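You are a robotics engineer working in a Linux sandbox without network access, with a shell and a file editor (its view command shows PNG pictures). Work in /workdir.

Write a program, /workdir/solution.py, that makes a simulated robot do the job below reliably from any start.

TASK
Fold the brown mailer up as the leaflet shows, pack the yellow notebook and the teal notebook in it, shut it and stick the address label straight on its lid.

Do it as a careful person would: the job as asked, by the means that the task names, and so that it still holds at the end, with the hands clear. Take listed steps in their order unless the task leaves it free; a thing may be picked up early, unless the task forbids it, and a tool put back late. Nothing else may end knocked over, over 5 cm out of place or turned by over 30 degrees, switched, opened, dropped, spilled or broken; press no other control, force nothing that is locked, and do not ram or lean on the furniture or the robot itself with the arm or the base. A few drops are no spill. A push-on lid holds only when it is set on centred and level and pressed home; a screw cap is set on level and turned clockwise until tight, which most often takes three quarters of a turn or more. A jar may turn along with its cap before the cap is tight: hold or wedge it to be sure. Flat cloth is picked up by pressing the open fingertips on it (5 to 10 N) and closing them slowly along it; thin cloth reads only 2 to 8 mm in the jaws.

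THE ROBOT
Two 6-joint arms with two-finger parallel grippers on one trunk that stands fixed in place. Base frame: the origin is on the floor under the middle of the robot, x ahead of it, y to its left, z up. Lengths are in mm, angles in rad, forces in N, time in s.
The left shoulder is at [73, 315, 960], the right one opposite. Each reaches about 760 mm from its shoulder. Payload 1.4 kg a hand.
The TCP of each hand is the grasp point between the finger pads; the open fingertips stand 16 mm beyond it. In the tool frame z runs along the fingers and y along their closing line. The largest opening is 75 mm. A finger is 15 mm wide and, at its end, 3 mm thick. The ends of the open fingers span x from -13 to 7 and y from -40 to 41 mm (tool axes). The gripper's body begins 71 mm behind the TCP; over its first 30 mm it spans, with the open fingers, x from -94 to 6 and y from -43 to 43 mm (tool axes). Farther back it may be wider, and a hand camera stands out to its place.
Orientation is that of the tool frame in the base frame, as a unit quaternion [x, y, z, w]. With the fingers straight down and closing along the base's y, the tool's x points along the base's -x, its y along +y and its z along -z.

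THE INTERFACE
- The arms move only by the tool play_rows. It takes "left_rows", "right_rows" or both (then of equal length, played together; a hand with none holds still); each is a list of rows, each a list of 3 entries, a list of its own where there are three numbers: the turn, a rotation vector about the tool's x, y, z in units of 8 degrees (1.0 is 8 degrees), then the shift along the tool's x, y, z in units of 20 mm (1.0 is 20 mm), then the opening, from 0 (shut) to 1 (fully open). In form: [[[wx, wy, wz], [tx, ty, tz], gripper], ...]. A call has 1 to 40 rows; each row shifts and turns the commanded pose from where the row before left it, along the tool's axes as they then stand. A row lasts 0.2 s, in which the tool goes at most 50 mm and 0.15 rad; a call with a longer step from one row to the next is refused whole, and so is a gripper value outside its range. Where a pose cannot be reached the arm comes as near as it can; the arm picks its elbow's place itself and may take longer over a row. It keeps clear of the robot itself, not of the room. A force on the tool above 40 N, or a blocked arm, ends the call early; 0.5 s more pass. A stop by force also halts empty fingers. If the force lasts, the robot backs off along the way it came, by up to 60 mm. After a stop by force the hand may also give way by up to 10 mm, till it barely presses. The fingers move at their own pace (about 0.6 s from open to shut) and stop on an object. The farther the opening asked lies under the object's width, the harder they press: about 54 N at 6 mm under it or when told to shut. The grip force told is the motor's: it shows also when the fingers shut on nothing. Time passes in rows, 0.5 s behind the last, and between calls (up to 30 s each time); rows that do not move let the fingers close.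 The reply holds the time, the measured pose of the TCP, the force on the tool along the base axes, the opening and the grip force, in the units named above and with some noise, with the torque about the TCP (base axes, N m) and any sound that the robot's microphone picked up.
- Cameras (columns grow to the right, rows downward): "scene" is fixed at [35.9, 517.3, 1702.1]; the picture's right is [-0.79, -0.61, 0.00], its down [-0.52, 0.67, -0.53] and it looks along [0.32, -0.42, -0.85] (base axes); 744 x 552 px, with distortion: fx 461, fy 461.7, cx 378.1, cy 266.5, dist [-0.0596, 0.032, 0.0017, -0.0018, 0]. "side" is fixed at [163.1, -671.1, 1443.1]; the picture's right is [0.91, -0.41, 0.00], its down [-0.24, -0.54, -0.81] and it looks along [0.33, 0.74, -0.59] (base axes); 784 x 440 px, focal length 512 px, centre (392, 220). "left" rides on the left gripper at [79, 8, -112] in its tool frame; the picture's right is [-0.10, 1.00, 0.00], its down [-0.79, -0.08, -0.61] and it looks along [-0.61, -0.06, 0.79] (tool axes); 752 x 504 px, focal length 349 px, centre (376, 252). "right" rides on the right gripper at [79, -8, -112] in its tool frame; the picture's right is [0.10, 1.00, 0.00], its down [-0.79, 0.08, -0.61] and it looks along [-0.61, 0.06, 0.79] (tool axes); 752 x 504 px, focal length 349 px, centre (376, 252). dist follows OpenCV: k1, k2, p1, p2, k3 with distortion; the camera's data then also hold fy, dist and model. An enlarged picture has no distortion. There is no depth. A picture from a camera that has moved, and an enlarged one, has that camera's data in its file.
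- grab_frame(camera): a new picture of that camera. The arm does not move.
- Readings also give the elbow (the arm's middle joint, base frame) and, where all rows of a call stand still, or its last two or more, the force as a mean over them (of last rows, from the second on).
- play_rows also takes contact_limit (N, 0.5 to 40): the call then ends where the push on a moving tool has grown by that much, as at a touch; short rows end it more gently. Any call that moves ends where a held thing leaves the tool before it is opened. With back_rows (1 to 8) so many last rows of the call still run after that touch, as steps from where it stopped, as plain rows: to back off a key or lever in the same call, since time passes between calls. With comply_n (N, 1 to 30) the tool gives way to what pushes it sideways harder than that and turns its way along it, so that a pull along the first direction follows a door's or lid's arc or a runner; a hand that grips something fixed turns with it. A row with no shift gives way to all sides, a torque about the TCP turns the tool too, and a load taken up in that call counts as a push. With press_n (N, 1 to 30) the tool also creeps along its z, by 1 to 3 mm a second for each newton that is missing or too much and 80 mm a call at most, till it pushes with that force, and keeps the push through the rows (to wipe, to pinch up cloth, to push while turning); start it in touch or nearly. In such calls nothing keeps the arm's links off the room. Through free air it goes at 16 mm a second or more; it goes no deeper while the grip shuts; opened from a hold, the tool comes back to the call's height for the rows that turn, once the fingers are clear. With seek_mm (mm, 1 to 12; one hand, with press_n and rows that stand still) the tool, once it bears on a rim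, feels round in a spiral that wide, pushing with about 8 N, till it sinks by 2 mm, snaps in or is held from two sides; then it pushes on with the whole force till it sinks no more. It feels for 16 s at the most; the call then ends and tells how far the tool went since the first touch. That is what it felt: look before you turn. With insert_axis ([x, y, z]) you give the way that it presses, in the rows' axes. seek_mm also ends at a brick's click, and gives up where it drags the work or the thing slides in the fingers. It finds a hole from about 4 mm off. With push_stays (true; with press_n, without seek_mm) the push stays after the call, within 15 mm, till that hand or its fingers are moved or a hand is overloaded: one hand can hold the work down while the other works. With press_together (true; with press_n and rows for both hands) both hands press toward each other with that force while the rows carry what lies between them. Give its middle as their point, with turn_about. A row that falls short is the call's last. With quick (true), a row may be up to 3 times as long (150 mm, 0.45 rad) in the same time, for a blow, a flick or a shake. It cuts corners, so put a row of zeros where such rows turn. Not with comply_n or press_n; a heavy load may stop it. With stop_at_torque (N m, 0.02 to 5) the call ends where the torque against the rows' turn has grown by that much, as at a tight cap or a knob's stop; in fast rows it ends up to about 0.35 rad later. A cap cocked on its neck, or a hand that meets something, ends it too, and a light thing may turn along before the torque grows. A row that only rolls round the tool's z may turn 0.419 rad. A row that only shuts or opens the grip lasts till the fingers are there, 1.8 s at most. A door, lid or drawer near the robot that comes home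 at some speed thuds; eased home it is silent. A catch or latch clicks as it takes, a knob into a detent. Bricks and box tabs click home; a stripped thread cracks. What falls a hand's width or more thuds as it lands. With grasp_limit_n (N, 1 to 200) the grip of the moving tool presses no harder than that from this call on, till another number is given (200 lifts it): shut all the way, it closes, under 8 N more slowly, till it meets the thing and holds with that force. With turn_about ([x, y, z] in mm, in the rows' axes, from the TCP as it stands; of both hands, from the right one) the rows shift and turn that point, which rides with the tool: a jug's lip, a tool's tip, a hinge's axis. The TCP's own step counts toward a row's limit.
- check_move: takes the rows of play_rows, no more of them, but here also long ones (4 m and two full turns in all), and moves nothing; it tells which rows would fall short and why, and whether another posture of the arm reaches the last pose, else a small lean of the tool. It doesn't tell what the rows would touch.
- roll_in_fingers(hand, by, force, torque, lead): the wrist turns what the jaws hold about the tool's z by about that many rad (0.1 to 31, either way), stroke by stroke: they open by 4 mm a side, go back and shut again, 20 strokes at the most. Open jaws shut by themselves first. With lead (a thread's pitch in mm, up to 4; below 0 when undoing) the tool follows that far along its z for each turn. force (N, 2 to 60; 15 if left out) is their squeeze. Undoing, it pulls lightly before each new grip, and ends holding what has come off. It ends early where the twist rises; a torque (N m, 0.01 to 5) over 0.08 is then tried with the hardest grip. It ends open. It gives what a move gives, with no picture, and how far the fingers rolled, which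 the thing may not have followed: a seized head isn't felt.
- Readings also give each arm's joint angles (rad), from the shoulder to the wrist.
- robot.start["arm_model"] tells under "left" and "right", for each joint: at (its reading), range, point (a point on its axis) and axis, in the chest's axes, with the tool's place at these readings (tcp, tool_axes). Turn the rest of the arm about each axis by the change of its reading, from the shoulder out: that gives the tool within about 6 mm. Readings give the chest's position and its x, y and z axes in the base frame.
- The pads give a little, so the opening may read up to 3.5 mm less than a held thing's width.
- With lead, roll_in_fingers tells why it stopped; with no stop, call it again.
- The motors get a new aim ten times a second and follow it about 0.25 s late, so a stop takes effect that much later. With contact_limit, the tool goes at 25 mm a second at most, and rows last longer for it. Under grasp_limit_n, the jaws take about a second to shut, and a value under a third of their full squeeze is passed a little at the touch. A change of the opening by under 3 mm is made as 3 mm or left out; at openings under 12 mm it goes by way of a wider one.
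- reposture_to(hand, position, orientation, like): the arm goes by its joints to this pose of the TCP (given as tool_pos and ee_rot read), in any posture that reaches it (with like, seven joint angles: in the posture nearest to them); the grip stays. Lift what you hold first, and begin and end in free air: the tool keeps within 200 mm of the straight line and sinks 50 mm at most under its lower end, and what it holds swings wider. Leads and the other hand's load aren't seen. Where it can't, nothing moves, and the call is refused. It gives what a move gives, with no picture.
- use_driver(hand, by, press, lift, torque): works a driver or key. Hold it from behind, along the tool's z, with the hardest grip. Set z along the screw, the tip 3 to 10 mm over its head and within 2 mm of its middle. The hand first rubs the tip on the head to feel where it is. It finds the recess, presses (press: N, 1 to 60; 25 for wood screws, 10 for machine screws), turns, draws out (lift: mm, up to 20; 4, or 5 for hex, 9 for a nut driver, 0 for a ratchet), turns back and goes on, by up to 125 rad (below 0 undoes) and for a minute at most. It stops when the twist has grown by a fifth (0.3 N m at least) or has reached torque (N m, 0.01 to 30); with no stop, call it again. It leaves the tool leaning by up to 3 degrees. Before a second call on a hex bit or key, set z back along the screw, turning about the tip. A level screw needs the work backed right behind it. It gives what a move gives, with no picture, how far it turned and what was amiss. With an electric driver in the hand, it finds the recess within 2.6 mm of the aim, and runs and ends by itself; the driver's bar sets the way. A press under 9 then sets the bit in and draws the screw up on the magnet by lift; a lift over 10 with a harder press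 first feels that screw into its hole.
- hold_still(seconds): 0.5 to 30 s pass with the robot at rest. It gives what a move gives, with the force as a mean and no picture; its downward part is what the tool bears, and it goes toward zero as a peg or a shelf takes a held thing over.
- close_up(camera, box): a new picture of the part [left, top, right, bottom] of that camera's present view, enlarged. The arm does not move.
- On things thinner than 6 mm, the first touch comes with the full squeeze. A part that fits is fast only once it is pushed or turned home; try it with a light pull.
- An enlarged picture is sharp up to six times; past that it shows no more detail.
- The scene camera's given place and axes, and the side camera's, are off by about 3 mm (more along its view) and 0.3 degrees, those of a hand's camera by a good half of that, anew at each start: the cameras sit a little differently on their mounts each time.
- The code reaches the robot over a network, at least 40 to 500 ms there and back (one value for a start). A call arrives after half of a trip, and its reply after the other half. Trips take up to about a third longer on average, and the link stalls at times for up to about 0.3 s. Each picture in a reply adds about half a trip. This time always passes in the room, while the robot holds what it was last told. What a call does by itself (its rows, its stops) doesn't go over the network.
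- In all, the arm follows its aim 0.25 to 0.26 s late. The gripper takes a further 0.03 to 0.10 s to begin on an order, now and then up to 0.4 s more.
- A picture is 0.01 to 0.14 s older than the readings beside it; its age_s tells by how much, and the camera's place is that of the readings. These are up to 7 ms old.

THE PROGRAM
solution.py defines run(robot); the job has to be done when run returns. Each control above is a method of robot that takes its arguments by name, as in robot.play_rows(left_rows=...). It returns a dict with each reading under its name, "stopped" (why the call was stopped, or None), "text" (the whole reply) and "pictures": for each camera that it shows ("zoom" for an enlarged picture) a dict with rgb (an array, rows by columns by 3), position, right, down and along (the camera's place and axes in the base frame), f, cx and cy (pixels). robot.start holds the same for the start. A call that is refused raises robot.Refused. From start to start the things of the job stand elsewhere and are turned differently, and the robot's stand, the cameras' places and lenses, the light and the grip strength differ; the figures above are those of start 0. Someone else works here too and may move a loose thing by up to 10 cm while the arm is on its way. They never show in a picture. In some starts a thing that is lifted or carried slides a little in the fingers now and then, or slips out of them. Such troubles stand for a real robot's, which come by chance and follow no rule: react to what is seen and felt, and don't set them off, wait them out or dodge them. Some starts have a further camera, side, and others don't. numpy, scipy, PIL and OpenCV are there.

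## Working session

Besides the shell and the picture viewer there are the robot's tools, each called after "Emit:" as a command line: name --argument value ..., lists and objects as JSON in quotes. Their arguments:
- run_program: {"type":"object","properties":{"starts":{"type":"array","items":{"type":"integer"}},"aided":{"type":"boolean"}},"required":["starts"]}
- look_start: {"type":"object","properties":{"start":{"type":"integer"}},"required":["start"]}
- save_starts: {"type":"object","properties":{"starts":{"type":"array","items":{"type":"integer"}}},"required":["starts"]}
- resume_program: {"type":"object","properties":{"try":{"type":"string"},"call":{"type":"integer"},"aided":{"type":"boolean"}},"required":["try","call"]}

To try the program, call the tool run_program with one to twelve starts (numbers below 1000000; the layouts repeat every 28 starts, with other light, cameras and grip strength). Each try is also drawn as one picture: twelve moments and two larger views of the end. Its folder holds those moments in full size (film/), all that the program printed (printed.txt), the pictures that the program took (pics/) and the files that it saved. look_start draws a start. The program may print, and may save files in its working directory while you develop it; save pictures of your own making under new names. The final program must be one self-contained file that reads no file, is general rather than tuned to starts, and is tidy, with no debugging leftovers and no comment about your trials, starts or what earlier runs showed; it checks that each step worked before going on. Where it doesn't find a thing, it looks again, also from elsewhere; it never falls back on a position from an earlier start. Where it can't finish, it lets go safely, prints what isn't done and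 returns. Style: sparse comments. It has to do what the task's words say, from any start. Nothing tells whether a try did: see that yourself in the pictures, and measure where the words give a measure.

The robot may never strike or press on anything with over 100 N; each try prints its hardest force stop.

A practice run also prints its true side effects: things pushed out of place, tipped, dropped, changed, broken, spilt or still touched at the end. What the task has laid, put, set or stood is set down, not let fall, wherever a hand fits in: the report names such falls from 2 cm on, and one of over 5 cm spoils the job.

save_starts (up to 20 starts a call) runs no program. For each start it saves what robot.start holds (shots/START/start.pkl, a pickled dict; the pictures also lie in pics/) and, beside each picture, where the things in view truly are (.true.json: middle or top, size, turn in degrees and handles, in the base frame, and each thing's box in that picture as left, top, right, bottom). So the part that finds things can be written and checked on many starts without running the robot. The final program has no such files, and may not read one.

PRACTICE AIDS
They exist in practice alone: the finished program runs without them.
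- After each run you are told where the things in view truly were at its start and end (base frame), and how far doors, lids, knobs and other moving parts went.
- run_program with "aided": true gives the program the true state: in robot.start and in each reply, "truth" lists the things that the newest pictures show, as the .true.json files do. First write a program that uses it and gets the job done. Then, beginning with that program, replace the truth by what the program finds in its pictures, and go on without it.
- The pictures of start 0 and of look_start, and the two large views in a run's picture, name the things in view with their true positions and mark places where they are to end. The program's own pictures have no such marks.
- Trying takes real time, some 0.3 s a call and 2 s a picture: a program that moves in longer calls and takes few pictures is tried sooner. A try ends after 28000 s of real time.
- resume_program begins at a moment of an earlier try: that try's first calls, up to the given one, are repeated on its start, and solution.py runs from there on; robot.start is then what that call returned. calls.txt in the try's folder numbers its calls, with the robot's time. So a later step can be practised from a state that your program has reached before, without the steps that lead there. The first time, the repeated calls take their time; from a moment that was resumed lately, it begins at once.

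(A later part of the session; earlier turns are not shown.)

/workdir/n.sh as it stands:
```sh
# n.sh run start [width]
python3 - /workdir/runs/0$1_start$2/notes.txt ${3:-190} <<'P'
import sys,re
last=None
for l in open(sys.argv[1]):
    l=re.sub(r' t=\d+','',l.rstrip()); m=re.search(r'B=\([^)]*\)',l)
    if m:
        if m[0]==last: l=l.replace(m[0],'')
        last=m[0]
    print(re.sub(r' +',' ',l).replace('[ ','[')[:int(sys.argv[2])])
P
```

```bash
cd /workdir; bash n.sh 64 1 170
```

```text
== fold the tuck flap 0 #523 real=1143 cpu=1
settle [403.9 -5.9 -90.8] 3 -> None -7 1
glance 112/127
arc #526 B=(404.3,-6.5,-90.9) tuck=111 lid=10 |r e=[2.7 -15.8 -10.8] F=[1. 0.9 -4.9] w=36
arc #527 tuck=132 lid=4 |r e=[2.3 -7.7 5. ] F=[-1.3 1.9 -6.7] w=21
look q=0.83 n=406 risi err: y+1.9 #533 tuck=73 lid=-0
== shut the lid 0 #534 real=1164 cpu=2
settle [405.1 -4.6 -90.9] 3 -> None -7 1
glance 89/93 x-1.0
lid 14 #538 tuck=100 lid=12 back=92 |r e=[4.4 -2.1 -5.2] F=[0.6 -0.6 -2.8] w=39
lid 29 #539 tuck=102 lid=21 |r e=[4.1 3. -1.2] F=[0.5 -1. -3.1] w=40
lid 44 #540 tuck=94 lid=44 |r e=[3.8 -1.9 -2.3] F=[0.2 0.1 -2.7] w=40
pinch 2.3 #541 tuck=102 lid=52 |r e=[5.4 -9. -6.4] F=[0.5 0.3 -1.6] w=32
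pinch 1.7 #542 B=(404.7,-6.7,-90.8) tuck=109 lid=59 |r e=[6.6 -14.3 -10.9] F=[0.8 1. -1.1] w=27
lid 64 1.9 #543 B=(407.6,-7.3,-90.3) tuck=106 lid=72 |r e=[6.1 -10.4 -12.2] F=[0.3 0.7 -0.6] w=27
 [544] stopped in r .. stopped in row 6 (right hand): the held thing left the tool; the commanded pose is now the measured one
lid 77 0.2 #545 B=(416.5,-5.4,-88.5) tuck=100 lid=77 |r e=[3.9 -2.1 0.4] F=[-0.5 -0.2 -2.1] w=26
free 77 38 #546 B=(416.1,-5.4,-88.3) tuck=98 lid=80 |r e=[2.7 -2. -4.3] F=[0.1 -1. -1.8] w=29
free 78 25 #547 tuck=97 lid=82 |r e=[3. -3.2 -6. ] F=[0.3 -1.1 -0.6] w=32
free 80 10 #548 tuck=96 lid=83 front=90 |r e=[2.8 -0.8 -5.3] F=[0.2 -1.1 -0.8] w=36
free 86 -5 #549 tuck=90 lid=90 |r e=[2.2 -0.8 -7.8] F=[0.3 -0.8 -0.4] w=39
free 91 -10 #550 tuck=89 lid=91 |r e=[3. 0.7 -2.4] F=[-0.3 -0.5 -4. ] w=38
pressed #552 |r e=[3. 0.3 -3.4] F=[-0.3 -0.3 -11.4] w=38
resync right [1.7 1. -3.2]
resync right [3. -4.7 3.4]
look q=0.82 n=288 risi err: lid-5.8 #559 B=(416.2,-5.4,-88.4)
== stick the label on 0 #560 real=1220 cpu=4
settle [417. -4.6 -88.3] 7 -> None -3 1
resync right [0.9 2.1 -2.6]
found label #562 [430.2 -349.8 761.5] -121.4 [0.84] err [3.3 -0.2 0. ] 2.6
found label #564 [428.8 -347.4 761.5] -123.7 [0.84, 0.8] err [1.9 2.2 0. ] 0.3
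fit right [18.8 -14.3 35.2] 14.1
found label near #567 [429.4 -349.9 762.7] -124.6 [0.41] err [2.5 -0.3 1.2] -0.6
gripped L[344.4 0.9 78.5] yaw-36 tilt1 #570 |r e=[-1.4 1.4 1.2] F=[0.1 0.1 0.4] w=0
peeled L[334.9 -17.8 133.5] yaw-36 tilt25 #571 |r e=[2.1 1. -0.3] F=[-1.8 -1.4 0.7] w=0
above L[4.5 10.5 99.5] yaw0 tilt41 #572 B=(416.3,-5.4,-88.3) |r e=[2.1 -0.3 -0.4] F=[0. 0. 0.1] w=0
resync left [-0.7 -4.7 -1.9]
found label held #574 [429.4 -11.2 858.8] -87.6 [0.72] err [3.5 -1.6 -2.2] 0.4
fit left [-67.2 30.6 -5.8 32.2 347. ] 20.0
glance 46/48
down 55 L[-3.6 9.7 86.5] yaw0 tilt41 #579 B=(416.3,-5.5,-88.4) |r e=[1. 0.3 0.7] F=[0.3 -0.3 0. ] w=0
down 35 L[-4.7 4.7 71.5] yaw0 tilt33 #580 |r e=[0.5 1. 1.7] F=[-0.3 0.4 0.2] w=0
down 20 L[-4.8 2.7 64.5] yaw0 tilt19 #581 |r e=[0.1 0.6 0.9] F=[-0.2 0.4 0.2] w=0
down 5 L[-4.8 1.7 57.5] yaw0 tilt1 #582 |r e=[0.3 1.2 3. ] F=[-0.2 0.2 0. ] w=0
fit left [-10.9 24.3 -9. 28.2 319.5] 20.0
let go L[-4.6 -0.9 47.5] yaw-0 tilt0 #588 B=(414.9,-5.1,-88.8) |r e=[1.3 0.8 0.5] F=[-0.1 -0.1 0.2] w=15 |l e=[-3.8 -2.7 -2.6] F=[0.9 0.4 -6.3] w=0
fit left [15.] 20.0
dabbed L[-4.6 -0.6 47.5] yaw-0 tilt2 #593 B=(414.6,-5.2,-88.9) |l e=[-4.5 0.9 -2.1] F=[-0.2 -0.5 2.5] w=34
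look q=0.84 n=306 lesc err: x+1.2 y+1.1 lid-9.9 #597 B=(414.8,-5.4,-88.9)
found label stuck #599 [413.4 -1.7 811. ] -88.7 [0.96, -2.75, -4.25, 0.0] err [-0.5 -1.1 2. ] 0.3
look q=0.86 n=284 lesc err: x+1.7 lid-7.6 #603 B=(414.6,-5.2,-88.9)
== shut the lid 0 #604 real=1350 cpu=14
settle [416.3 -5.7 -88.8] 7 -> None -3 1
glance 50/59 y+1.3
lid 78 #609 B=(414.8,-5.4,-88.9) |r e=[7.9 -13. -9.9] F=[-0.3 0.8 -1. ] w=46
lid 72 #610 |r e=[8. -12.7 -12.4] F=[0.3 -0.5 0.8] w=46
lid 66 #611 |r e=[7.4 -11. -12.1] F=[0. -0.3 0.2] w=46
pinch 0.0 #612 |r e=[9.8 -11.5 -14.3] F=[-0. 0.3 -0.2] w=33
pinch 0.1 #613 B=(422.5,-3.4,-88.5) |r e=[7.5 -8. -7.1] F=[-0.8 2.3 -2.7] w=27
lid 74 0.1 #614 B=(427.0,-2.2,-88.1) |r e=[6.4 -4.1 -3.4] F=[-0.7 1.5 -3.3] w=27
lid 77 0.0 #615 B=(428.6,-1.5,-88.1) |r e=[6. -2.3 1.2] F=[-1.2 2.8 -4.9] w=27
free 77 38 #616 |r e=[6.7 -12.4 -14.5] F=[-0.1 0.9 -1.3] w=30
free 78 25 #617 |r e=[7. -11.3 -11.6] F=[0.1 -0. 0.1] w=33
free 80 10 #618 |r e=[6.4 -11.1 -11.3] F=[0.1 -0.2 0.3] w=36
free 86 -5 #619 |r e=[4.3 -6.3 -8. ] F=[0. 0.1 -0.9] w=39
free 91 -10 #620 |r e=[4.3 -5.8 -0.9] F=[-0.4 0.4 -4.8] w=39
pressed #622 |r e=[4.4 -6.6 -1.6] F=[-0.2 0.5 -10.7] w=39
look q=0.84 n=315 lesc err: y+1.3 lid-7.0 #627 B=(428.5,-1.6,-88.0)
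== shut the lid 1 #627 real=1392 cpu=15
settle [427.9 -0.4 -88.2] 11 -> None 1 1
lid 78 #631 B=(428.6,-1.5,-88.1) |r e=[6.3 -12.2 -10.8] F=[0. 0.3 -0.8] w=45
lid 72 #632 |r e=[7.5 -12.6 -13.5] F=[0. -0.2 0.1] w=45
lid 66 #633 |r e=[6.7 -12.2 -10.5] F=[-0.2 0.4 -1. ] w=45
pinch 0.0 #634 |r e=[8.2 -12.2 -14.7] F=[-0.2 1.2 -0.5] w=33
pinch 0.4 #635 B=(432.2,-1.1,-87.8) |r e=[9. -11.9 -17. ] F=[-0.6 1.6 -0.3] w=26
lid 74 0.0 #636 B=(434.1,-0.7,-87.8) |r e=[6.8 -10.2 -15.3] F=[-0.4 1.4 -0.2] w=26
lid 77 0.1 #637 |r e=[8.5 -8.9 -17.1] F=[-0.3 -0.1 0.9] w=26
free 77 38 #638 |r e=[6.6 -11. -14.4] F=[0. -0.1 0.2] w=29
free 78 25 #639 |r e=[6.5 -12.1 -12.3] F=[0.1 0.1 0.2] w=32
free 80 10 #640 |r e=[5.1 -10.6 -11.3] F=[0.2 -0.1 -0.1] w=38
free 86 -5 #641 B=(434.3,-0.6,-87.5) |r e=[3.7 -7.6 -6.5] F=[-0.1 0.6 -2.5] w=41
free 91 -10 #642 |r e=[3.6 -7.1 1.4] F=[-0.4 0.5 -5.6] w=41
pressed #644 |r e=[4.2 -6.9 -0.1] F=[-0.6 0.7 -13.3] w=41
look q=0.84 n=315 risc err: y+1.1 back+2.0 lid-7.6 #649 
== shut the lid 2 #649 real=1434 cpu=17
settle [434.3 0.6 -87.5] 13 -> [400 0 270] 1 2
dragged 0.0 to [391.4 -0.1 -90.6] #653 B=(395.3,-3.9,-90.3) |l e=[-1.3 -0.3 -2.9] F=[-0.1 -4.6 -9.8] w=75
look q=0.82 n=282 lesi err: y+1.5 lid-8.7 #657 B=(395.1,-3.6,-90.0)
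settle [394.4 -2.1 -90.3] 2 -> None -8 3
lid 77 #661 B=(394.9,-3.6,-90.2) |r e=[7.6 -11.8 -12.9] F=[-0.1 0.2 -0.7] w=45
lid 71 #662 |r e=[6.5 -11.6 -11.9] F=[0.1 0.1 -0.3] w=45
lid 66 #663 |r e=[6. -10.2 -8.4] F=[-0.1 0.4 -0.8] w=45
pinch 0.1 #664 |r e=[7.6 -11.5 -13.2] F=[-0.2 1.6 -1.7] w=33
pinch 0.1 #665 B=(401.5,-1.9,-90.3) |r e=[7.1 -8. -8.4] F=[-1. 2.5 -2.1] w=27
lid 74 0.1 #666 B=(405.8,-1.5,-90.7) |r e=[5.1 -4.2 -4.2] F=[-1. 2.2 -3.1] w=27
lid 77 0.1 #667 B=(407.2,-0.5,-90.8) |r e=[3.4 -2.5 1.1] F=[-1.5 3.5 -4.5] w=27
free 77 38 #668 |r e=[7.6 -10. -14.4] F=[0.2 -0.6 0.3] w=30
free 78 25 #669 |r e=[5.6 -11.9 -11.4] F=[-0.2 1.1 -1.6] w=33
free 80 10 #670 |r e=[6.8 -9.9 -10.7] F=[0.1 0.2 -0. ] w=36
free 86 -5 #671 |r e=[4.8 -6.3 -8.3] F=[-0.2 0.2 -1.4] w=39
free 91 -10 #672 |r e=[4.7 -6.7 -1.1] F=[-0.3 0.4 -4.2] w=39
pressed #674 |r e=[4.7 -6.5 -2.3] F=[-0.3 0.4 -11. ] w=39
look q=0.86 n=347 risc err: lid-3.5 #679 B=(407.3,-0.5,-90.9)
== END 0 #681 real=1498 cpu=19
L[-4. -0.4 47.5] yaw-0 tilt2[0.5 11.6 5.5] tilt180[-4.5 12.5 12.5] tilt180 #681 B=(407.2,-0.6,-90.9)
```

```bash
cd /workdir; bash dsum.sh 200 | head -60; wc -l core.py model.py vis.py arm.py solid.py plan.py track.py sight.py bench.py fold.py job.py dev.py; cat st.py
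```

```text
######## 0
rim 301.5 wall 619
settle [ 456.   115.3 -112. ] 53143 -> [400 135 170] 15 7
settle [ 405.6  133.  -164.2] 23 -> [400 135 170] 9 9
settle [400.6 134.8 172.6] 27864 -> [400  90 270] 20 12
    why right [-55.   25.    4.2  13.7] [{}, {'reach': 6}, {}, {}, {}, {}, {}, {'card tuck': 7}]
    no way right 14.0 8 ([0.27, 0.36, 1.66, 0.83, 0.77, 0.39], {}) ([0.55, 0.5, 1.89, 0.54, 1.53, 0.56], {'mailer': 7})
settle [400.  90. -90.] 16 -> [400 -15 270] 4 2
    no way right 14.0 6 ([-0.3, -0.22, 1.88, 1.19, 1.48, -0.29], {}) ([0.55, 0.36, 2.18, 0.05, 1.54, 0.72], {'mailer': 4})
    no way right 14.0 9 ([0.54, 0.27, 2.12, 0.21, 1.54, 0.72], {'mailer': 4}) ([-0.3, -0.22, 1.88, 1.19, 1.48, -0.29], {})
######## 2
rim 256.5 wall 445
settle [470.4  17.7 169.2] 248 -> [415   0 170] 21 25
settle [420.5   1.8 169.9] 26067 -> [400 -30 270] 17 2
    why left [30.7  6.2 12.1 22. ] [{'j6': -15, 'card tuck': -36}, {'j4': 5, 'reach': -10}, {'reach': 8}, {'j4': 8, 'reach': 6, 'card lid': -17, 'card tuck': -28, 'card wingL': -9}, {'j4': -1, 'reach'
settle [400. -30. -90.] 193 -> [400 -90 270] 12 20
    no way right 14.0 7 ([-0.3, -0.22, 1.88, 1.19, 1.48, -0.29], {}) ([0.34, 0.27, 2.29, 0.12, 1.45, 0.6], {'mailer': 4})
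######## 3
rim 259.5 wall 445
settle [ 410.     1.1 -128.3] 11310 -> [415  30 170] 21 15
settle [414.5  27.1 176.2] 24690 -> [400 -30 270] 16 2
    why left [53.1  3.8  7.8 18.7] [{'j6': -13, 'card tuck': -22}, {'j4': 3, 'reach': -9}, {'reach': 9}, {}, {'card lid': -18, 'card tuck': -21, 'card wingL': -14}, {'card lid': -28, 'card tuck': -38,
settle [400. -30. -90.] 231 -> [400 -75 270] 9 9
    no way right 14.0 6 ([-0.3, -0.22, 1.88, 1.19, 1.48, -0.29], {}) ([0.4, 0.29, 2.33, -0.04, 1.52, 0.9], {'mailer': 4})
    why right [ 20.4 -36.2  40.5] [{'j4': -8, 'stand': -20, 'cmdstand': -20}, {'j6': -7, 'stand': -11, 'cmdstand': -11}, {'j6': -7}, {}, {}, {}]
    why right [40.4 13.2 32. ] [{}, {}, {'j4': 7}, {}, {}, {'j6': 6, 'stand': 6, 'cmdstand': 8}]
    peeled  !! {'cmd margin': -0.1, }
######## 4
rim 238.5 wall 445
settle [400.3  62.8 138.3] 555 -> [ 385 -120   10] 39 164
settle [427.  -20.7  94.8] 22949 -> [ 385 -120   10] 32 166
settle [389.2 -83.1  36.5] 288 -> [ 385 -120   10] 25 168
    why left [50. 28.] [{'reach': -94}, {'twist': -15}]
settle [ 385.4 -116.3   12.6] 11602 -> [400  15 290] 24 12
settle [400.  15. -70.] 1813 -> [400 -75 270] 12 13
    no way right 14.0 6 ([-0.3, -0.22, 1.88, 1.19, 1.48, -0.29], {}) ([0.4, 0.31, 2.29, -0.04, 1.34, 0.29], {'mailer': 8})
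    no way right 12 6 ([-0.3, -0.22, 1.88, 1.19, 1.48, -0.29], {}) ([0.4, 0.31, 2.29, -0.04, 1.34, 0.29], {'mailer': 8})
    no way right 14.0 8 ([0.4, 0.2, 2.23, 0.13, 1.34, 0.29], {'mailer': 5}) ([-0.3, -0.22, 1.88, 1.19, 1.48, -0.29], {})
    share notebook holder 0.8787878787878788
    why right [48.3 -8.5 36.3] [{'feeder': 9}, {}, {}, {}, {}, {}]
######## 5
rim 310.5 wall 447
settle [493.3 -44.1  16.3] 1144 -> [415 -60  20] 21 59
    why left [50. 28.] [{'reach': -76}, {'twist': -14}]
settle [422.8 -58.4  19.6] 23801 -> [400  15 280] 19 9
    why right [-55.   -3.3 -42.1  10.8] [{'j6': 6}, {'reach': 6}, {}, {}, {}, {}, {}, {'j6': 6, 'card tuck': 6}]
settle [400.  15. -80.] 192 -> [400 -45 270] 7 6
    no way right 14.0 7 ([-0.3, -0.22, 1.88, 1.19, 1.48, -0.29], {}) ([0.47, 0.32, 2.24, 0.06, 1.52, 0.74], {'mailer': 5})
    no way right 14.0 7 ([-0.3, -0.22, 1.88, 1.19, 1.48, -0.29], {}) ([0.55, 0.24, 2.35, -0.15, 1.62, 0.59], {'mailer': 8})
######## 6
rim 205.5 wall 525
settle [353.  106.1 -67.9] 10859 -> [400 120 170] 16 7
settle [ 327.8   91.6 -123.8] 7629 -> [400 120 170] 10 9
settle [ 379.3  103.7 -174.4] 107 -> [400 120 170] 4 11
settle [397.9 118.4 171.6] 27565 -> [400  30 270] 13 3
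    why left [54.2 -8.6 28.3 14.2] [{'j6': 5}, {'j4': 5}, {}, {}, {}, {}, {'card lid': 8}, {'j6': 5, 'card wingL': 6}]
    why right [-29.   24.6  17.2  12.8] [{}, {'reach': 8}, {}, {}, {}, {}, {}, {'card tuck': 8}]
    no way right 14.0 7 ([-0.3, -0.22, 1.88, 1.19, 1.48, -0.29], {}) ([0.63, 0.45, 2.05, 0.09, 1.53, 0.83], {'mailer': 4})
######## 7
rim 256.5 wall 449
   121 core.py
    37 model.py
   163 vis.py
   181 arm.py
    91 solid.py
   176 plan.py
   315 track.py
   211 sight.py
   316 bench.py
   333 fold.py
   365 job.py
   125 dev.py
  2434 total
```

```bash
cd /workdir; cat job.py
```

```text
SAG = pose(rot(-0.1 * X)) @ pose(None, 31 * Y)  # from the grip to the middle of the hanging label


class Job(Folder):
    """Packs, shuts and labels the folded mailer, and leads through all steps."""
    # The front fingertip's y and height, the hand's lean and its opening, as a notebook is let down along that finger.
    RUNGS = ((8, 54.5, 40, 14), (3.5, 53, 36, 30), (-15.5, 35.5, 24, 50), (-22, 23, 22, 58), (-26, 7, 20, 62), (-39, 7, 11, 62), (-39, 75, 11, 62))

    def __init__(self, robot):
        super().__init__(robot)
        self.packed, self.labelled, self.source = [], False, None

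    def face(self, *stations, shun=()):
        self.settle((0, -90, stations), shun=shun)

    def pack(self, colour):
        """Stands a notebook in the mailer and lowers it along the front finger."""
        rig, floor = self.rig, 1.5 + 8 * len(self.packed)
        side = 1 if self.holder[1, 3] > 0 else -1
        hand, arm = HANDS[side < 0], rig[HANDS[side < 0]]
        grip = lambda slant: at(tool(0, slant, 180), [0, 0, 23])
        leaning = lambda slant, y, rise: station(self.frame(side), pose(rot(X * np.radians(40)), [0, y, floor + 3 + rise]) @ up(47) @ grip(slant))
        rung = lambda slant, y, z, lean, width: station(self.frame(side), at(rot(X * np.radians(lean)) @ tool(0, slant, 180), [0, y, floor + z], TIP - width / 2 * Y), width / 75)
        book = lambda: self.holder @ pose(rot(Z * np.pi * (self.holder[0, 0] < 0)), SLOTS[colour]) @ np.diag([1., side, 1, 1])
        taking = lambda slant, rise: station(up(rise) @ book(), grip(slant), 0.45)
        self.face(([hand], leaning(20, 45, 60)), ([hand], rung(20, *self.RUNGS[4])), shun=[rig.bodies(hand, taking(25, 0))[0][:16]])
        self.find_holder()
        self.stock(colour)
        card = self.card('floor')
        make = lambda slant: [(s, card) for s in (taking(slant, 105), taking(slant, 0), leaning(slant, 45, 60))] + [(rung(slant, *r), []) for r in self.RUNGS[2:6]]
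        _, (slant,) = rig.either(make, [20], [25], [hand])
        self.stock()
        rig.travel(hand, *taking(slant, 50)[:2])
        rig.go(hand, taking(slant, 0), rest=2)
        rig.jaws(hand, 0, grasp_limit_n=40)
        self.note('gripped ' + self.told(colour), hand)  #DEV
        self.stock(colour)
        self.source = taking(slant, 0)[0]
        arm.load = [(BOOK, inv(self.source) @ self.holder @ pose(None, SLOTS[colour]))]
        self.check_grip(hand)
        rig.go(hand, taking(slant, 30)[0], taking(slant, 105)[0], step=15)
        self.check_grip(hand)
        rig.travel(hand, leaning(slant, 45, 60)[0], 0)
        self.note('above ' + self.told(colour), hand)  #DEV
        self.check_grip(hand)
        rig.go(hand, leaning(slant, 50, 6), leaning(slant, 56, 0), rest=2)
        arm.load = []
        for r in self.RUNGS:
            rig.go(hand, rung(slant, *r), step=8, grasp_limit_n=200)
            self.note(f'rung {r[0]} ' + self.told(colour), hand)  #DEV
        self.waiting.remove(colour)
        marks = patch(colour, 1, np.linspace(-40, 40, 7), np.linspace(-5, 30, 5), floor + 8.5)
        seen = likeness([self.eyes.regard(hand, self.B, marks)], marks, self.B)
        print('packed', colour, seen)  #DEV
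        if seen < 0.4:
            raise Stuck(f'the {colour} notebook does not show in the mailer')
        self.packed.append(colour)

    def check_grip(self, hand):
        if not 3.5 < self.rig[hand].width < 12:
            raise Stuck('the notebook is not in the fingers')

    def clasp(self, side, name, point, heading, opening, back=0, **angles):
        """The station with a panel between the jaws; heading is the fingers' direction in the flat blank."""
        P = panel_poses(np.eye(4), {**self.seen_from(side), **angles})[name]
        way = rot(Z * np.radians(heading))
        return station(self.frame(side), P @ at(aim(way @ X, way @ Y), np.array([*point, 0]) - back * way @ X), opening)

    def pin(self, side, stations):
        """The hand from the other side presses on the notebooks."""
        hand = HANDS[side > 0]
        self.face(*[([hand], s) for s in stations()], ([other(hand)], self.press(side, 'lid')))
        self.rig.park(hand)
        card = self.card('floor', back=self.angles['back'])
        self.hold_down(other(hand), side, 'lid', [(self.rig.bodies(hand, s), card) for s in stations()])

    def twist(self, hand, name, way, most):
        """Takes a flap of the lid between the jaws and turns it in."""
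        rig, start = self.rig, self.angles[name]
        rig.travel(hand, way(start, 0.6, 45)[0], 0.6)
        self.expect(**{name: (0, 0.54 * most, 80)})
        rig.go(hand, way(start, 0.6), rest=2)
        rig.jaws(hand, 0, grasp_limit_n=45)
        self.note('gripped', hand)  #DEV
        rig.go(hand, *[way(angle, 0) for angle in np.linspace(start, most, 9)], rest=12)
        self.note('twisted', hand)  #DEV
        rig.go(hand, *[way(angle, 0) for angle in np.linspace(most, 0.57 * most, 4)])
        rig.jaws(hand, 0.35, grasp_limit_n=200)
        rig.go(hand, way(0.57 * most, 0.35, 45))

    def nip(self, side, name, crease, outward, heading, leans, length, gap, force, outcome):
        """Wipes a half-folded flap on toward the lid and squeezes it to a gap there, if one is given, so that it springs back less."""
        rig, hand, turn = self.rig, HANDS[side > 0], rot(Z * np.radians(heading))
        P = panel_poses(np.eye(4), self.angles)['lid']

        def way(ahead, high, push=0, behind=2.0, lean=leans[-1]):
            R = rot(X * np.radians(max(0, lean - self.angles['lid']))) @ P[:3, :3] @ aim(turn @ X, turn @ Y)
            T = at(R, apply(P, np.r_[crease, ahead] + (high + 3) * outward), TIP - (ahead + behind) / 2 * Y * np.sign(R[1, 1]))
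            return station(self.frame(side), T, (ahead + behind) / 75, -push * force * np.round(P[:3, :3] @ outward))

        def arc(angle, push, behind):
            _, high, ahead = length * radial(angle)[0] - 12 * radial(max(angle, leans[0] + 7))[0]
            return way(ahead, high + 2, push, behind, np.interp(angle, [60, 105], leans))

        start = min(self.angles[name], 95)
        T, opening, _ = arc(start, 0, 14)
        self.approach(hand, pose(None, 22 * self.frame(side)[:3, :3] @ P[:3, :3] @ outward) @ T, opening)
        self.expect(**{name: (30, outcome, 125)}, lid=tuple(self.angles['lid'] + np.array([-10, 0, 12])))
        for part in (np.linspace(start, 105, 7), (118, 130, 142)):
            pushes = [min(1, (angle - start) / 15, 1.05 * radial(angle)[0][2] + (angle < 90)) for angle in part]
            rig.go(hand, *[arc(angle, push, np.interp(angle, [90, 105, 120], [14, 7, 2])) for angle, push in zip(part, pushes)], step=5, turn=0.08)
            self.note('arc', hand)  #DEV
            if rig[hand].width > 75 * rig[hand].grip + 9:
                raise Stuck('the flap has slipped off the fingertip')
        if gap is None:
            rig.wait(1.5)
            return rig.go(hand, arc(120, 0.4, 2), arc(100, 0, 9), arc(72, 0, 14), up(40) @ arc(72, 0, 14)[0], step=7)
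        rig.go(hand, way(19, 4 - length, 0.45), way(19, -length, 0.2), step=4, rest=1)
        self.note('wiped', hand)  #DEV
        rig.go(hand, way(gap, -length, 0.1), step=2, grasp_limit_n=35)
        rig.wait(9)
        self.note('nipped', hand)  #DEV
        rig.go(hand, way(length + 9, -length + 4, 0, 4), step=4, grasp_limit_n=200)
        rig.go(hand, way(length + 9, 25, 0, 8))

    def fold_wing(self, side):
        hand, name = HANDS[side > 0], 'wing' + 'LR'[side > 0]
        way = lambda angle, *rest: self.clasp(side, 'wingR', (110, 192), 226, *rest, wingR=angle)
        self.pin(side, lambda: [way(112, 0), way(0, 0.6, 45)])
        if self.angles[name] < 45:
            self.twist(hand, name, way, 112)
            self.look([hand])
        if self.angles[name] >= 40:
            self.nip(side, name, (87.3, 182), X, 214, (0, 0), 39, 19, 4.5, 90)
        self.lift(other(hand), 70)

    def fold_tuck(self):
        way = lambda angle, *rest: self.clasp(1, 'tuck', (25, 255), 232, *rest, tuck=angle, lid=np.interp(angle, [0, 50, 88], [self.angles['lid'], 7, -7]))
        self.pin(1, lambda: [way(88, 0), way(60, 0)])
        self.twist('right', 'tuck', way, 88)
        self.expect(lid=tuple(self.angles['lid'] + np.array([-12, -2, 8])))
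        self.lift('left', 70)

    def nip_tuck(self):
        self.face(*[(['right'], self.clasp(1, 'tuck', (10, 255), 232, 0.5, tuck=angle)) for angle in (10, 60)])
        self.rig.park('left')
        self.nip(1, 'tuck', (10, 232), Y, 232, (60, 12), 43, None, 6, 77)

    def shut_way(self, lid, tuck, force=0, lean=None):
        """Two fingertips astride the lid's front crease, on the tuck flap and on the lid; with a lean, the hand is turned about the one on the lid."""
        P, half = panel_poses(np.eye(4), {**self.angles, 'lid': lid, 'tuck': tuck}), np.radians(90 - tuck / 2)
        gap = 54 * np.sin(half) + 3 * np.cos(half)
        tip, middle = (apply(P['tuck'], [5, 259, -1.5]), gap / 2) if lean is None else (apply(P['lid'], [5, 205, -1.5]), -gap / 2)
        lean = max(lid - np.degrees(half), np.interp(lid, [5, 25], [10, 0])) if lean is None else lean
        T = standing(tool(180, np.interp(lid, [10, 45, 70], [38, 24, 10]), 0), middle * Y, gap / 75)
        return station(self.B, pose(rot(X * np.radians(lean)), tip) @ T, gap / 75, -force * Z)

    def shut(self):
        """Bears straight down on the lid, which doesn't push the mailer away, and pinches the tuck flap in until it is behind the front wall."""
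        rig, hand, way, arm = self.rig, 'right', self.shut_way, self.rig['right']
        self.face(*[([hand], way(*moment)) for moment in ((5, 80, 3), (45, 90, 3), (77, 128, 3), (91, 91, 10, -10))])
        rig.park('left')
        start, tuck = self.angles['lid'], min(self.angles['tuck'], 110)
        self.approach(hand, up(30) @ way(start, tuck)[0], way(start, tuck)[1])
        self.expect(lid=(0, 90, 95))
        rig.go(hand, way(start, tuck), way(start, tuck, 3.5), step=8)
        pinch = np.clip(start + 10, 44, 66)
        for part in np.array_split(np.linspace(start, pinch, 10)[1:], 3):
            rig.go(hand, *[way(lid, np.interp(lid, [start, start + 15], [tuck, max(tuck, 90)]), 3.5) for lid in part], step=6, rest=1)
            self.note(f'lid {part[-1]:.0f}', hand)  #DEV
        for part in np.array_split(np.linspace(0, 1, 7)[1:], 2):
            rig.go(hand, *[way(pinch + 6 * s, max(tuck, 90 + 38 * s), 3.2) for s in part], step=3, turn=0.04, rest=1)
            self.note(f"pinch {rig.reply[hand + '_grasp_force']}", hand)  #DEV
        for part in np.array_split(np.linspace(pinch + 6, 77, 7)[1:], 2):
            rig.go(hand, *[way(lid, 128, 3) for lid in part], step=5, turn=0.05, rest=1)
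            self.note(f"lid {part[-1]:.0f} {rig.reply[hand + '_grasp_force']}", hand)  #DEV
        for moment in ((77, 119, 3, 38), (78, 111, 3, 25), (80, 100, 3.5, 10), (86, 91, 4, -5), (91, 91, 5, -10)):
            rig.go(hand, way(*moment), step=5, turn=0.07, rest=1)
            self.note(f'free {moment[0]} {moment[3]}', hand)  #DEV
        if (arm.bent() - arm.goal)[2, 3] < 18:
            rig.go(hand, way(91, 91, 11, -10))
            rig.wait(8)
            self.note('pressed', hand)  #DEV
        T = arm.true()
        rig.go(hand, (T, None, 0 * Z), up(15) @ T, up(70) @ T, step=6)

    def on_lid(self):
        return self.B @ pose(None, [0, 1.75, 49.5])

    def laying(self, grip, lay, height, back=0.0):
        """The tool pose that holds the label's near end over its place while the far end lies on the lid."""
        slide = 73.5 - np.sqrt(73.5 ** 2 - min(height, 73.5 * np.sin(np.radians(lay + 5))) ** 2)
        return self.on_lid() @ pose(rot(-X * np.radians(lay)), [0, slide - back - 31, height]) @ grip

    def take_label(self, hand):
        """Takes the label by its overhang and peels it off; returns the grip on it and the slope at which to lay it."""
        rig, found = self.rig, []
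        grip = lambda slant, camera: at(rot(Z * np.radians(slant)) @ aim(Y, camera * X), 0 * Z)
        taking = lambda G, pitch, bend, shift=0 * Z: self.feeder @ pose(None, np.add([0, bend, 73.5], shift)) @ pose(rot(-X * np.radians(pitch))) @ pose(None, (-31 - bend) * Y) @ G
        mate = rig.bodies(other(hand), (rig.home(other(hand)), 1, 0 * Z))
        for camera in (-rig[hand].s, rig[hand].s):
            def make(pitch, slant, lay):
                G = grip(slant, camera)
                poses = [(taking(G, pitch, -31), 0.48), (taking(G, pitch, -31) @ up(-30), 0.48), (taking(G, pitch, -18, [0, -25, 45]), 0)]
                poses += [(self.laying(G, lay, *place), 0) for place in ((6, 0), (75, 0), (10, 30))]
                return [((T, opening, 0 * Z), mate, []) for T, opening in poses]

            found.append((*rig.fit(hand, make, [36, 15 * rig[hand].s, 33], [24, 30, 20]), camera))
            if found[-1][0] > 5:
                break
        mark, (pitch, slant, lay), camera = max(found, key=lambda option: option[0])
        if mark == -np.inf:
            raise Stuck('there is no room to take the label')
        G = grip(slant, camera)
        rig.park(other(hand))
        rig.travel(hand, taking(G, pitch, -31) @ up(-30), 0.48, rest=3)
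        view = self.eyes.shoot(hand)
        for edge in (4, 1.5):
            seen, self.feeder = polish([view], label_marks(edge), self.feeder, (edge / 2, edge / 4), 0.5)
        self.found('label near', self.feeder, [seen])  #DEV
        if seen < 0.15:
            self.feeder[2, 3] = TABLE + 1.5
            raise Stuck('the label is not where it was')
        rig.go(hand, taking(G, pitch, -31), step=8, rest=2)
        rig.go(hand, (taking(G, pitch, -18), 0.1), step=2, grasp_limit_n=25)
        rig.jaws(hand, 0)
        self.note('gripped ' + self.told_label(), hand)  #DEV
        self.source = taking(G, pitch, -18)
        rig.go(hand, *[taking(G, pitch, -18, shift) for shift in ([0, -8, 18], [0, -16, 42], [0, -21, 68])], step=5, rest=1)
        self.note('peeled ' + self.told_label(), hand)  #DEV
        rig[hand].load = [(LABEL, inv(G) @ pose(None, 31 * Y))]
        return G, lay

    def measure_grip(self, hand, G):
        """The grip on the label as the other hand's camera sees it, against the lid."""
        arm = self.rig[hand]
        load, arm.load, T = arm.load, [], arm.true() @ inv(G) @ SAG
        self.rig.things['label'] = [(LABEL, T)]
        try:
            view = self.eyes.regard(other(hand), T, label_marks(3, 1.5), (), T[2, :3], 0.98)
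        finally:
            arm.load = load
            del self.rig.things['label']
        for edge in (8, 4, 1.5):
            seen, T = polish([view], label_marks(edge, 1.5, 'white'), T, (edge / 2, edge / 4))
        self.found('label held', T, [seen])  #DEV
        if seen < 0.35:
            raise Stuck('the label is not in the fingers')
        return SAG @ inv(T) @ arm.goal

    def label(self):
        rig = self.rig
        hand = HANDS[int(self.feeder[1, 3] < 0)]
        side, helper = -rig[hand].s, other(hand)
        pressing = lambda force: lambda x: station(self.on_lid() @ np.diag([side, 1., 1, 1]), standing(tool(*x[2:]), [*x[:2], 0]), 0, -force * Z)
        self.face(([helper], pressing(6)([-5, 18, 0, 25, 300])), ([hand], (self.laying(at(aim(Y, side * X), 0 * Z), 40, 6), 0, 0 * Z)))
        self.find_feeder()
        G, lay = self.take_label(hand)
        rig.travel(hand, self.laying(G, lay, 73.5 * np.sin(np.radians(lay + 5)) + 22), 0, rest=3, pace=0.6)
        self.note('above ' + self.told_label(), hand)  #DEV
        G = self.measure_grip(hand, G)
        way = lambda height, back=0, opening=0: (self.laying(G, lay, height, back), opening, 0 * Z)
        mates = [(rig.bodies(hand, s), []) for s in (way(5), way(70), way(12, 0, 0.25), way(12, 35, 0.25))]
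        self.hold(helper, pressing(7), [-62, 15, 0, 30, 300], [12, 27, 60, 20, 70], mates)
        self.expect(lid=(20, 90, 95))
        rig[hand].load = []
        for height in (55, 35, 20, 5):
            rig.go(hand, way(height), step=5, rest=1)
            self.note(f'down {height} ' + self.told_label(), hand)  #DEV
        self.lift(helper, 12)
        self.hold(helper, pressing(6), [-5, 20, 0, 28, 300], [10, 10, 60, 18, 70], mates[:1] + mates[2:])
        rig.go(hand, way(9, 0, 0.2), rest=3, grasp_limit_n=200)
        rig.go(hand, way(9, 35, 0.2), step=3, rest=1)
        self.note('let go ' + self.told_label(), hand, helper)  #DEV
        self.lift(helper, 30)
        rig.park(hand)
        self.smooth_label(helper, side)

    def smooth_label(self, hand, side):
        """Dabs the label down row by row, since wiping would drag the mailer along, and checks where it is."""
        rig, lid = self.rig, self.on_lid()
        way = lambda lean, y, rise=0, force=0: station(lid @ np.diag([side, 1., 1, 1]), standing(tool(90, lean, 270), [0, y, rise], 0.45), 0.45, -force * Z)
        _, (lean,) = rig.either(lambda lean: [(way(lean, y, 0, 6), []) for y in (36, -36)], [15], [25], [hand])
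        rig.travel(hand, *way(lean, 36, 20)[:2])
        rig.go(hand, *[way(lean, y, *moment) for y in np.linspace(36, -36, 8) for moment in ((6, 0), (0, 0), (0, 7), (0, 7), (0, 0), (6, 0))], step=8)
        self.note('dabbed ' + self.told_label(), hand)  #DEV
        self.lift(hand)
        self.look([hand])
        T = self.on_lid()
        view = self.eyes.regard(hand, T, label_marks(3, 1.5))
        for edge in (10, 5, 1.5):
            seen, T = polish([view], label_marks(edge, 1.5, 'white'), T, (edge / 2, edge / 4))
        off = inv(self.on_lid()) @ T
        self.found('label stuck', T, [seen, *off[:2, 3], np.degrees(yaw_of(off))])  #DEV
        self.labelled = seen > 0.5
        if self.labelled and (np.hypot(*off[:2, 3]) > 12 or abs(yaw_of(off)) > 0.14):
            print('Not done well: the label is off the middle of the lid, or askew.')

    def let_go(self):
        """After a mishap: puts back what a hand holds, opens the fingers and lifts both hands."""
        rig = self.rig
        for hand, arm in rig.arms.items():
            with contextlib.suppress(Stuck):
                if arm.load and (arm.width > 3.5 or arm.load[0][0] is LABEL):
                    if np.linalg.norm((arm.true() - self.source)[:3, 3]) > 20:
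                        rig.travel(hand, up(105) @ self.source)
                    rig.go(hand, self.source, step=8)
            arm.load, arm.tip = [], TIP
            with contextlib.suppress(Stuck):
                rig.go(hand, (arm.true(), min(1, max(arm.grip, arm.width / 75 + 0.2)), 0 * Z), rest=2, grasp_limit_n=200)
                if arm.true()[2, 3] < TABLE + 210:
                    self.lift(hand, 70)
        if self.holder is not None:
            self.stock()

    def step(self, what, done, move, *numbers):
        """Makes a move, looks at what came of it, and makes it again until it has worked."""
        for attempt in range(5):
            if done():
                return
            self.wary = not attempt
            self.begin(what, attempt)  #DEV
            try:
                move(*numbers)
            except Stuck as trouble:
                print(f'Trying again to {what}: {trouble}.')
                self.let_go()
            with contextlib.suppress(Stuck):
                self.rig.clear()
            if self.rig.floor == TABLE:
                self.look()
        if not done():
            raise Stuck(f'could not {what}')

    def steps(self):
        past = lambda name, angle: lambda: self.angles[name] > angle or self.angles['lid'] > 60
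        yield 'find the things', lambda: self.rig.floor == TABLE, self.survey
        yield 'lift the front wall', past('front', 12), self.pry_front
        yield 'fold the back wall', past('back', 76), self.fold_back
        yield 'fold the front wall', past('front', 76), self.fold_front
        for side in (1, -1):
            yield 'fold a side wall', lambda: 'LR'[side > 0] in self.locked, self.fold_side, side
        for colour in SLOTS:
            yield f'pack the {colour} notebook', lambda: colour not in self.waiting, self.pack, colour
        for side in (-1, 1):
            yield 'fold a wing of the lid', past('wing' + 'LR'[side > 0], 85), self.fold_wing, side
        yield 'bend the tuck flap', past('tuck', 35), self.fold_tuck
        yield 'fold the tuck flap', past('tuck', 66), self.nip_tuck
        yield 'shut the lid', lambda: self.angles['lid'] > 85, self.shut
        yield 'stick the label on', lambda: self.labelled, self.label
        yield 'shut the lid', lambda: self.angles['lid'] > 85, self.shut


def run(robot):
    job = Job(robot)
    try:
        for step in job.steps():
            job.step(*step)
    except (Stuck, robot.Refused) as trouble:
        print(f'Not done, nor what comes after it: {trouble}.')
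        job.let_go()
    with contextlib.suppress(Stuck):
        job.rig.clear()
```

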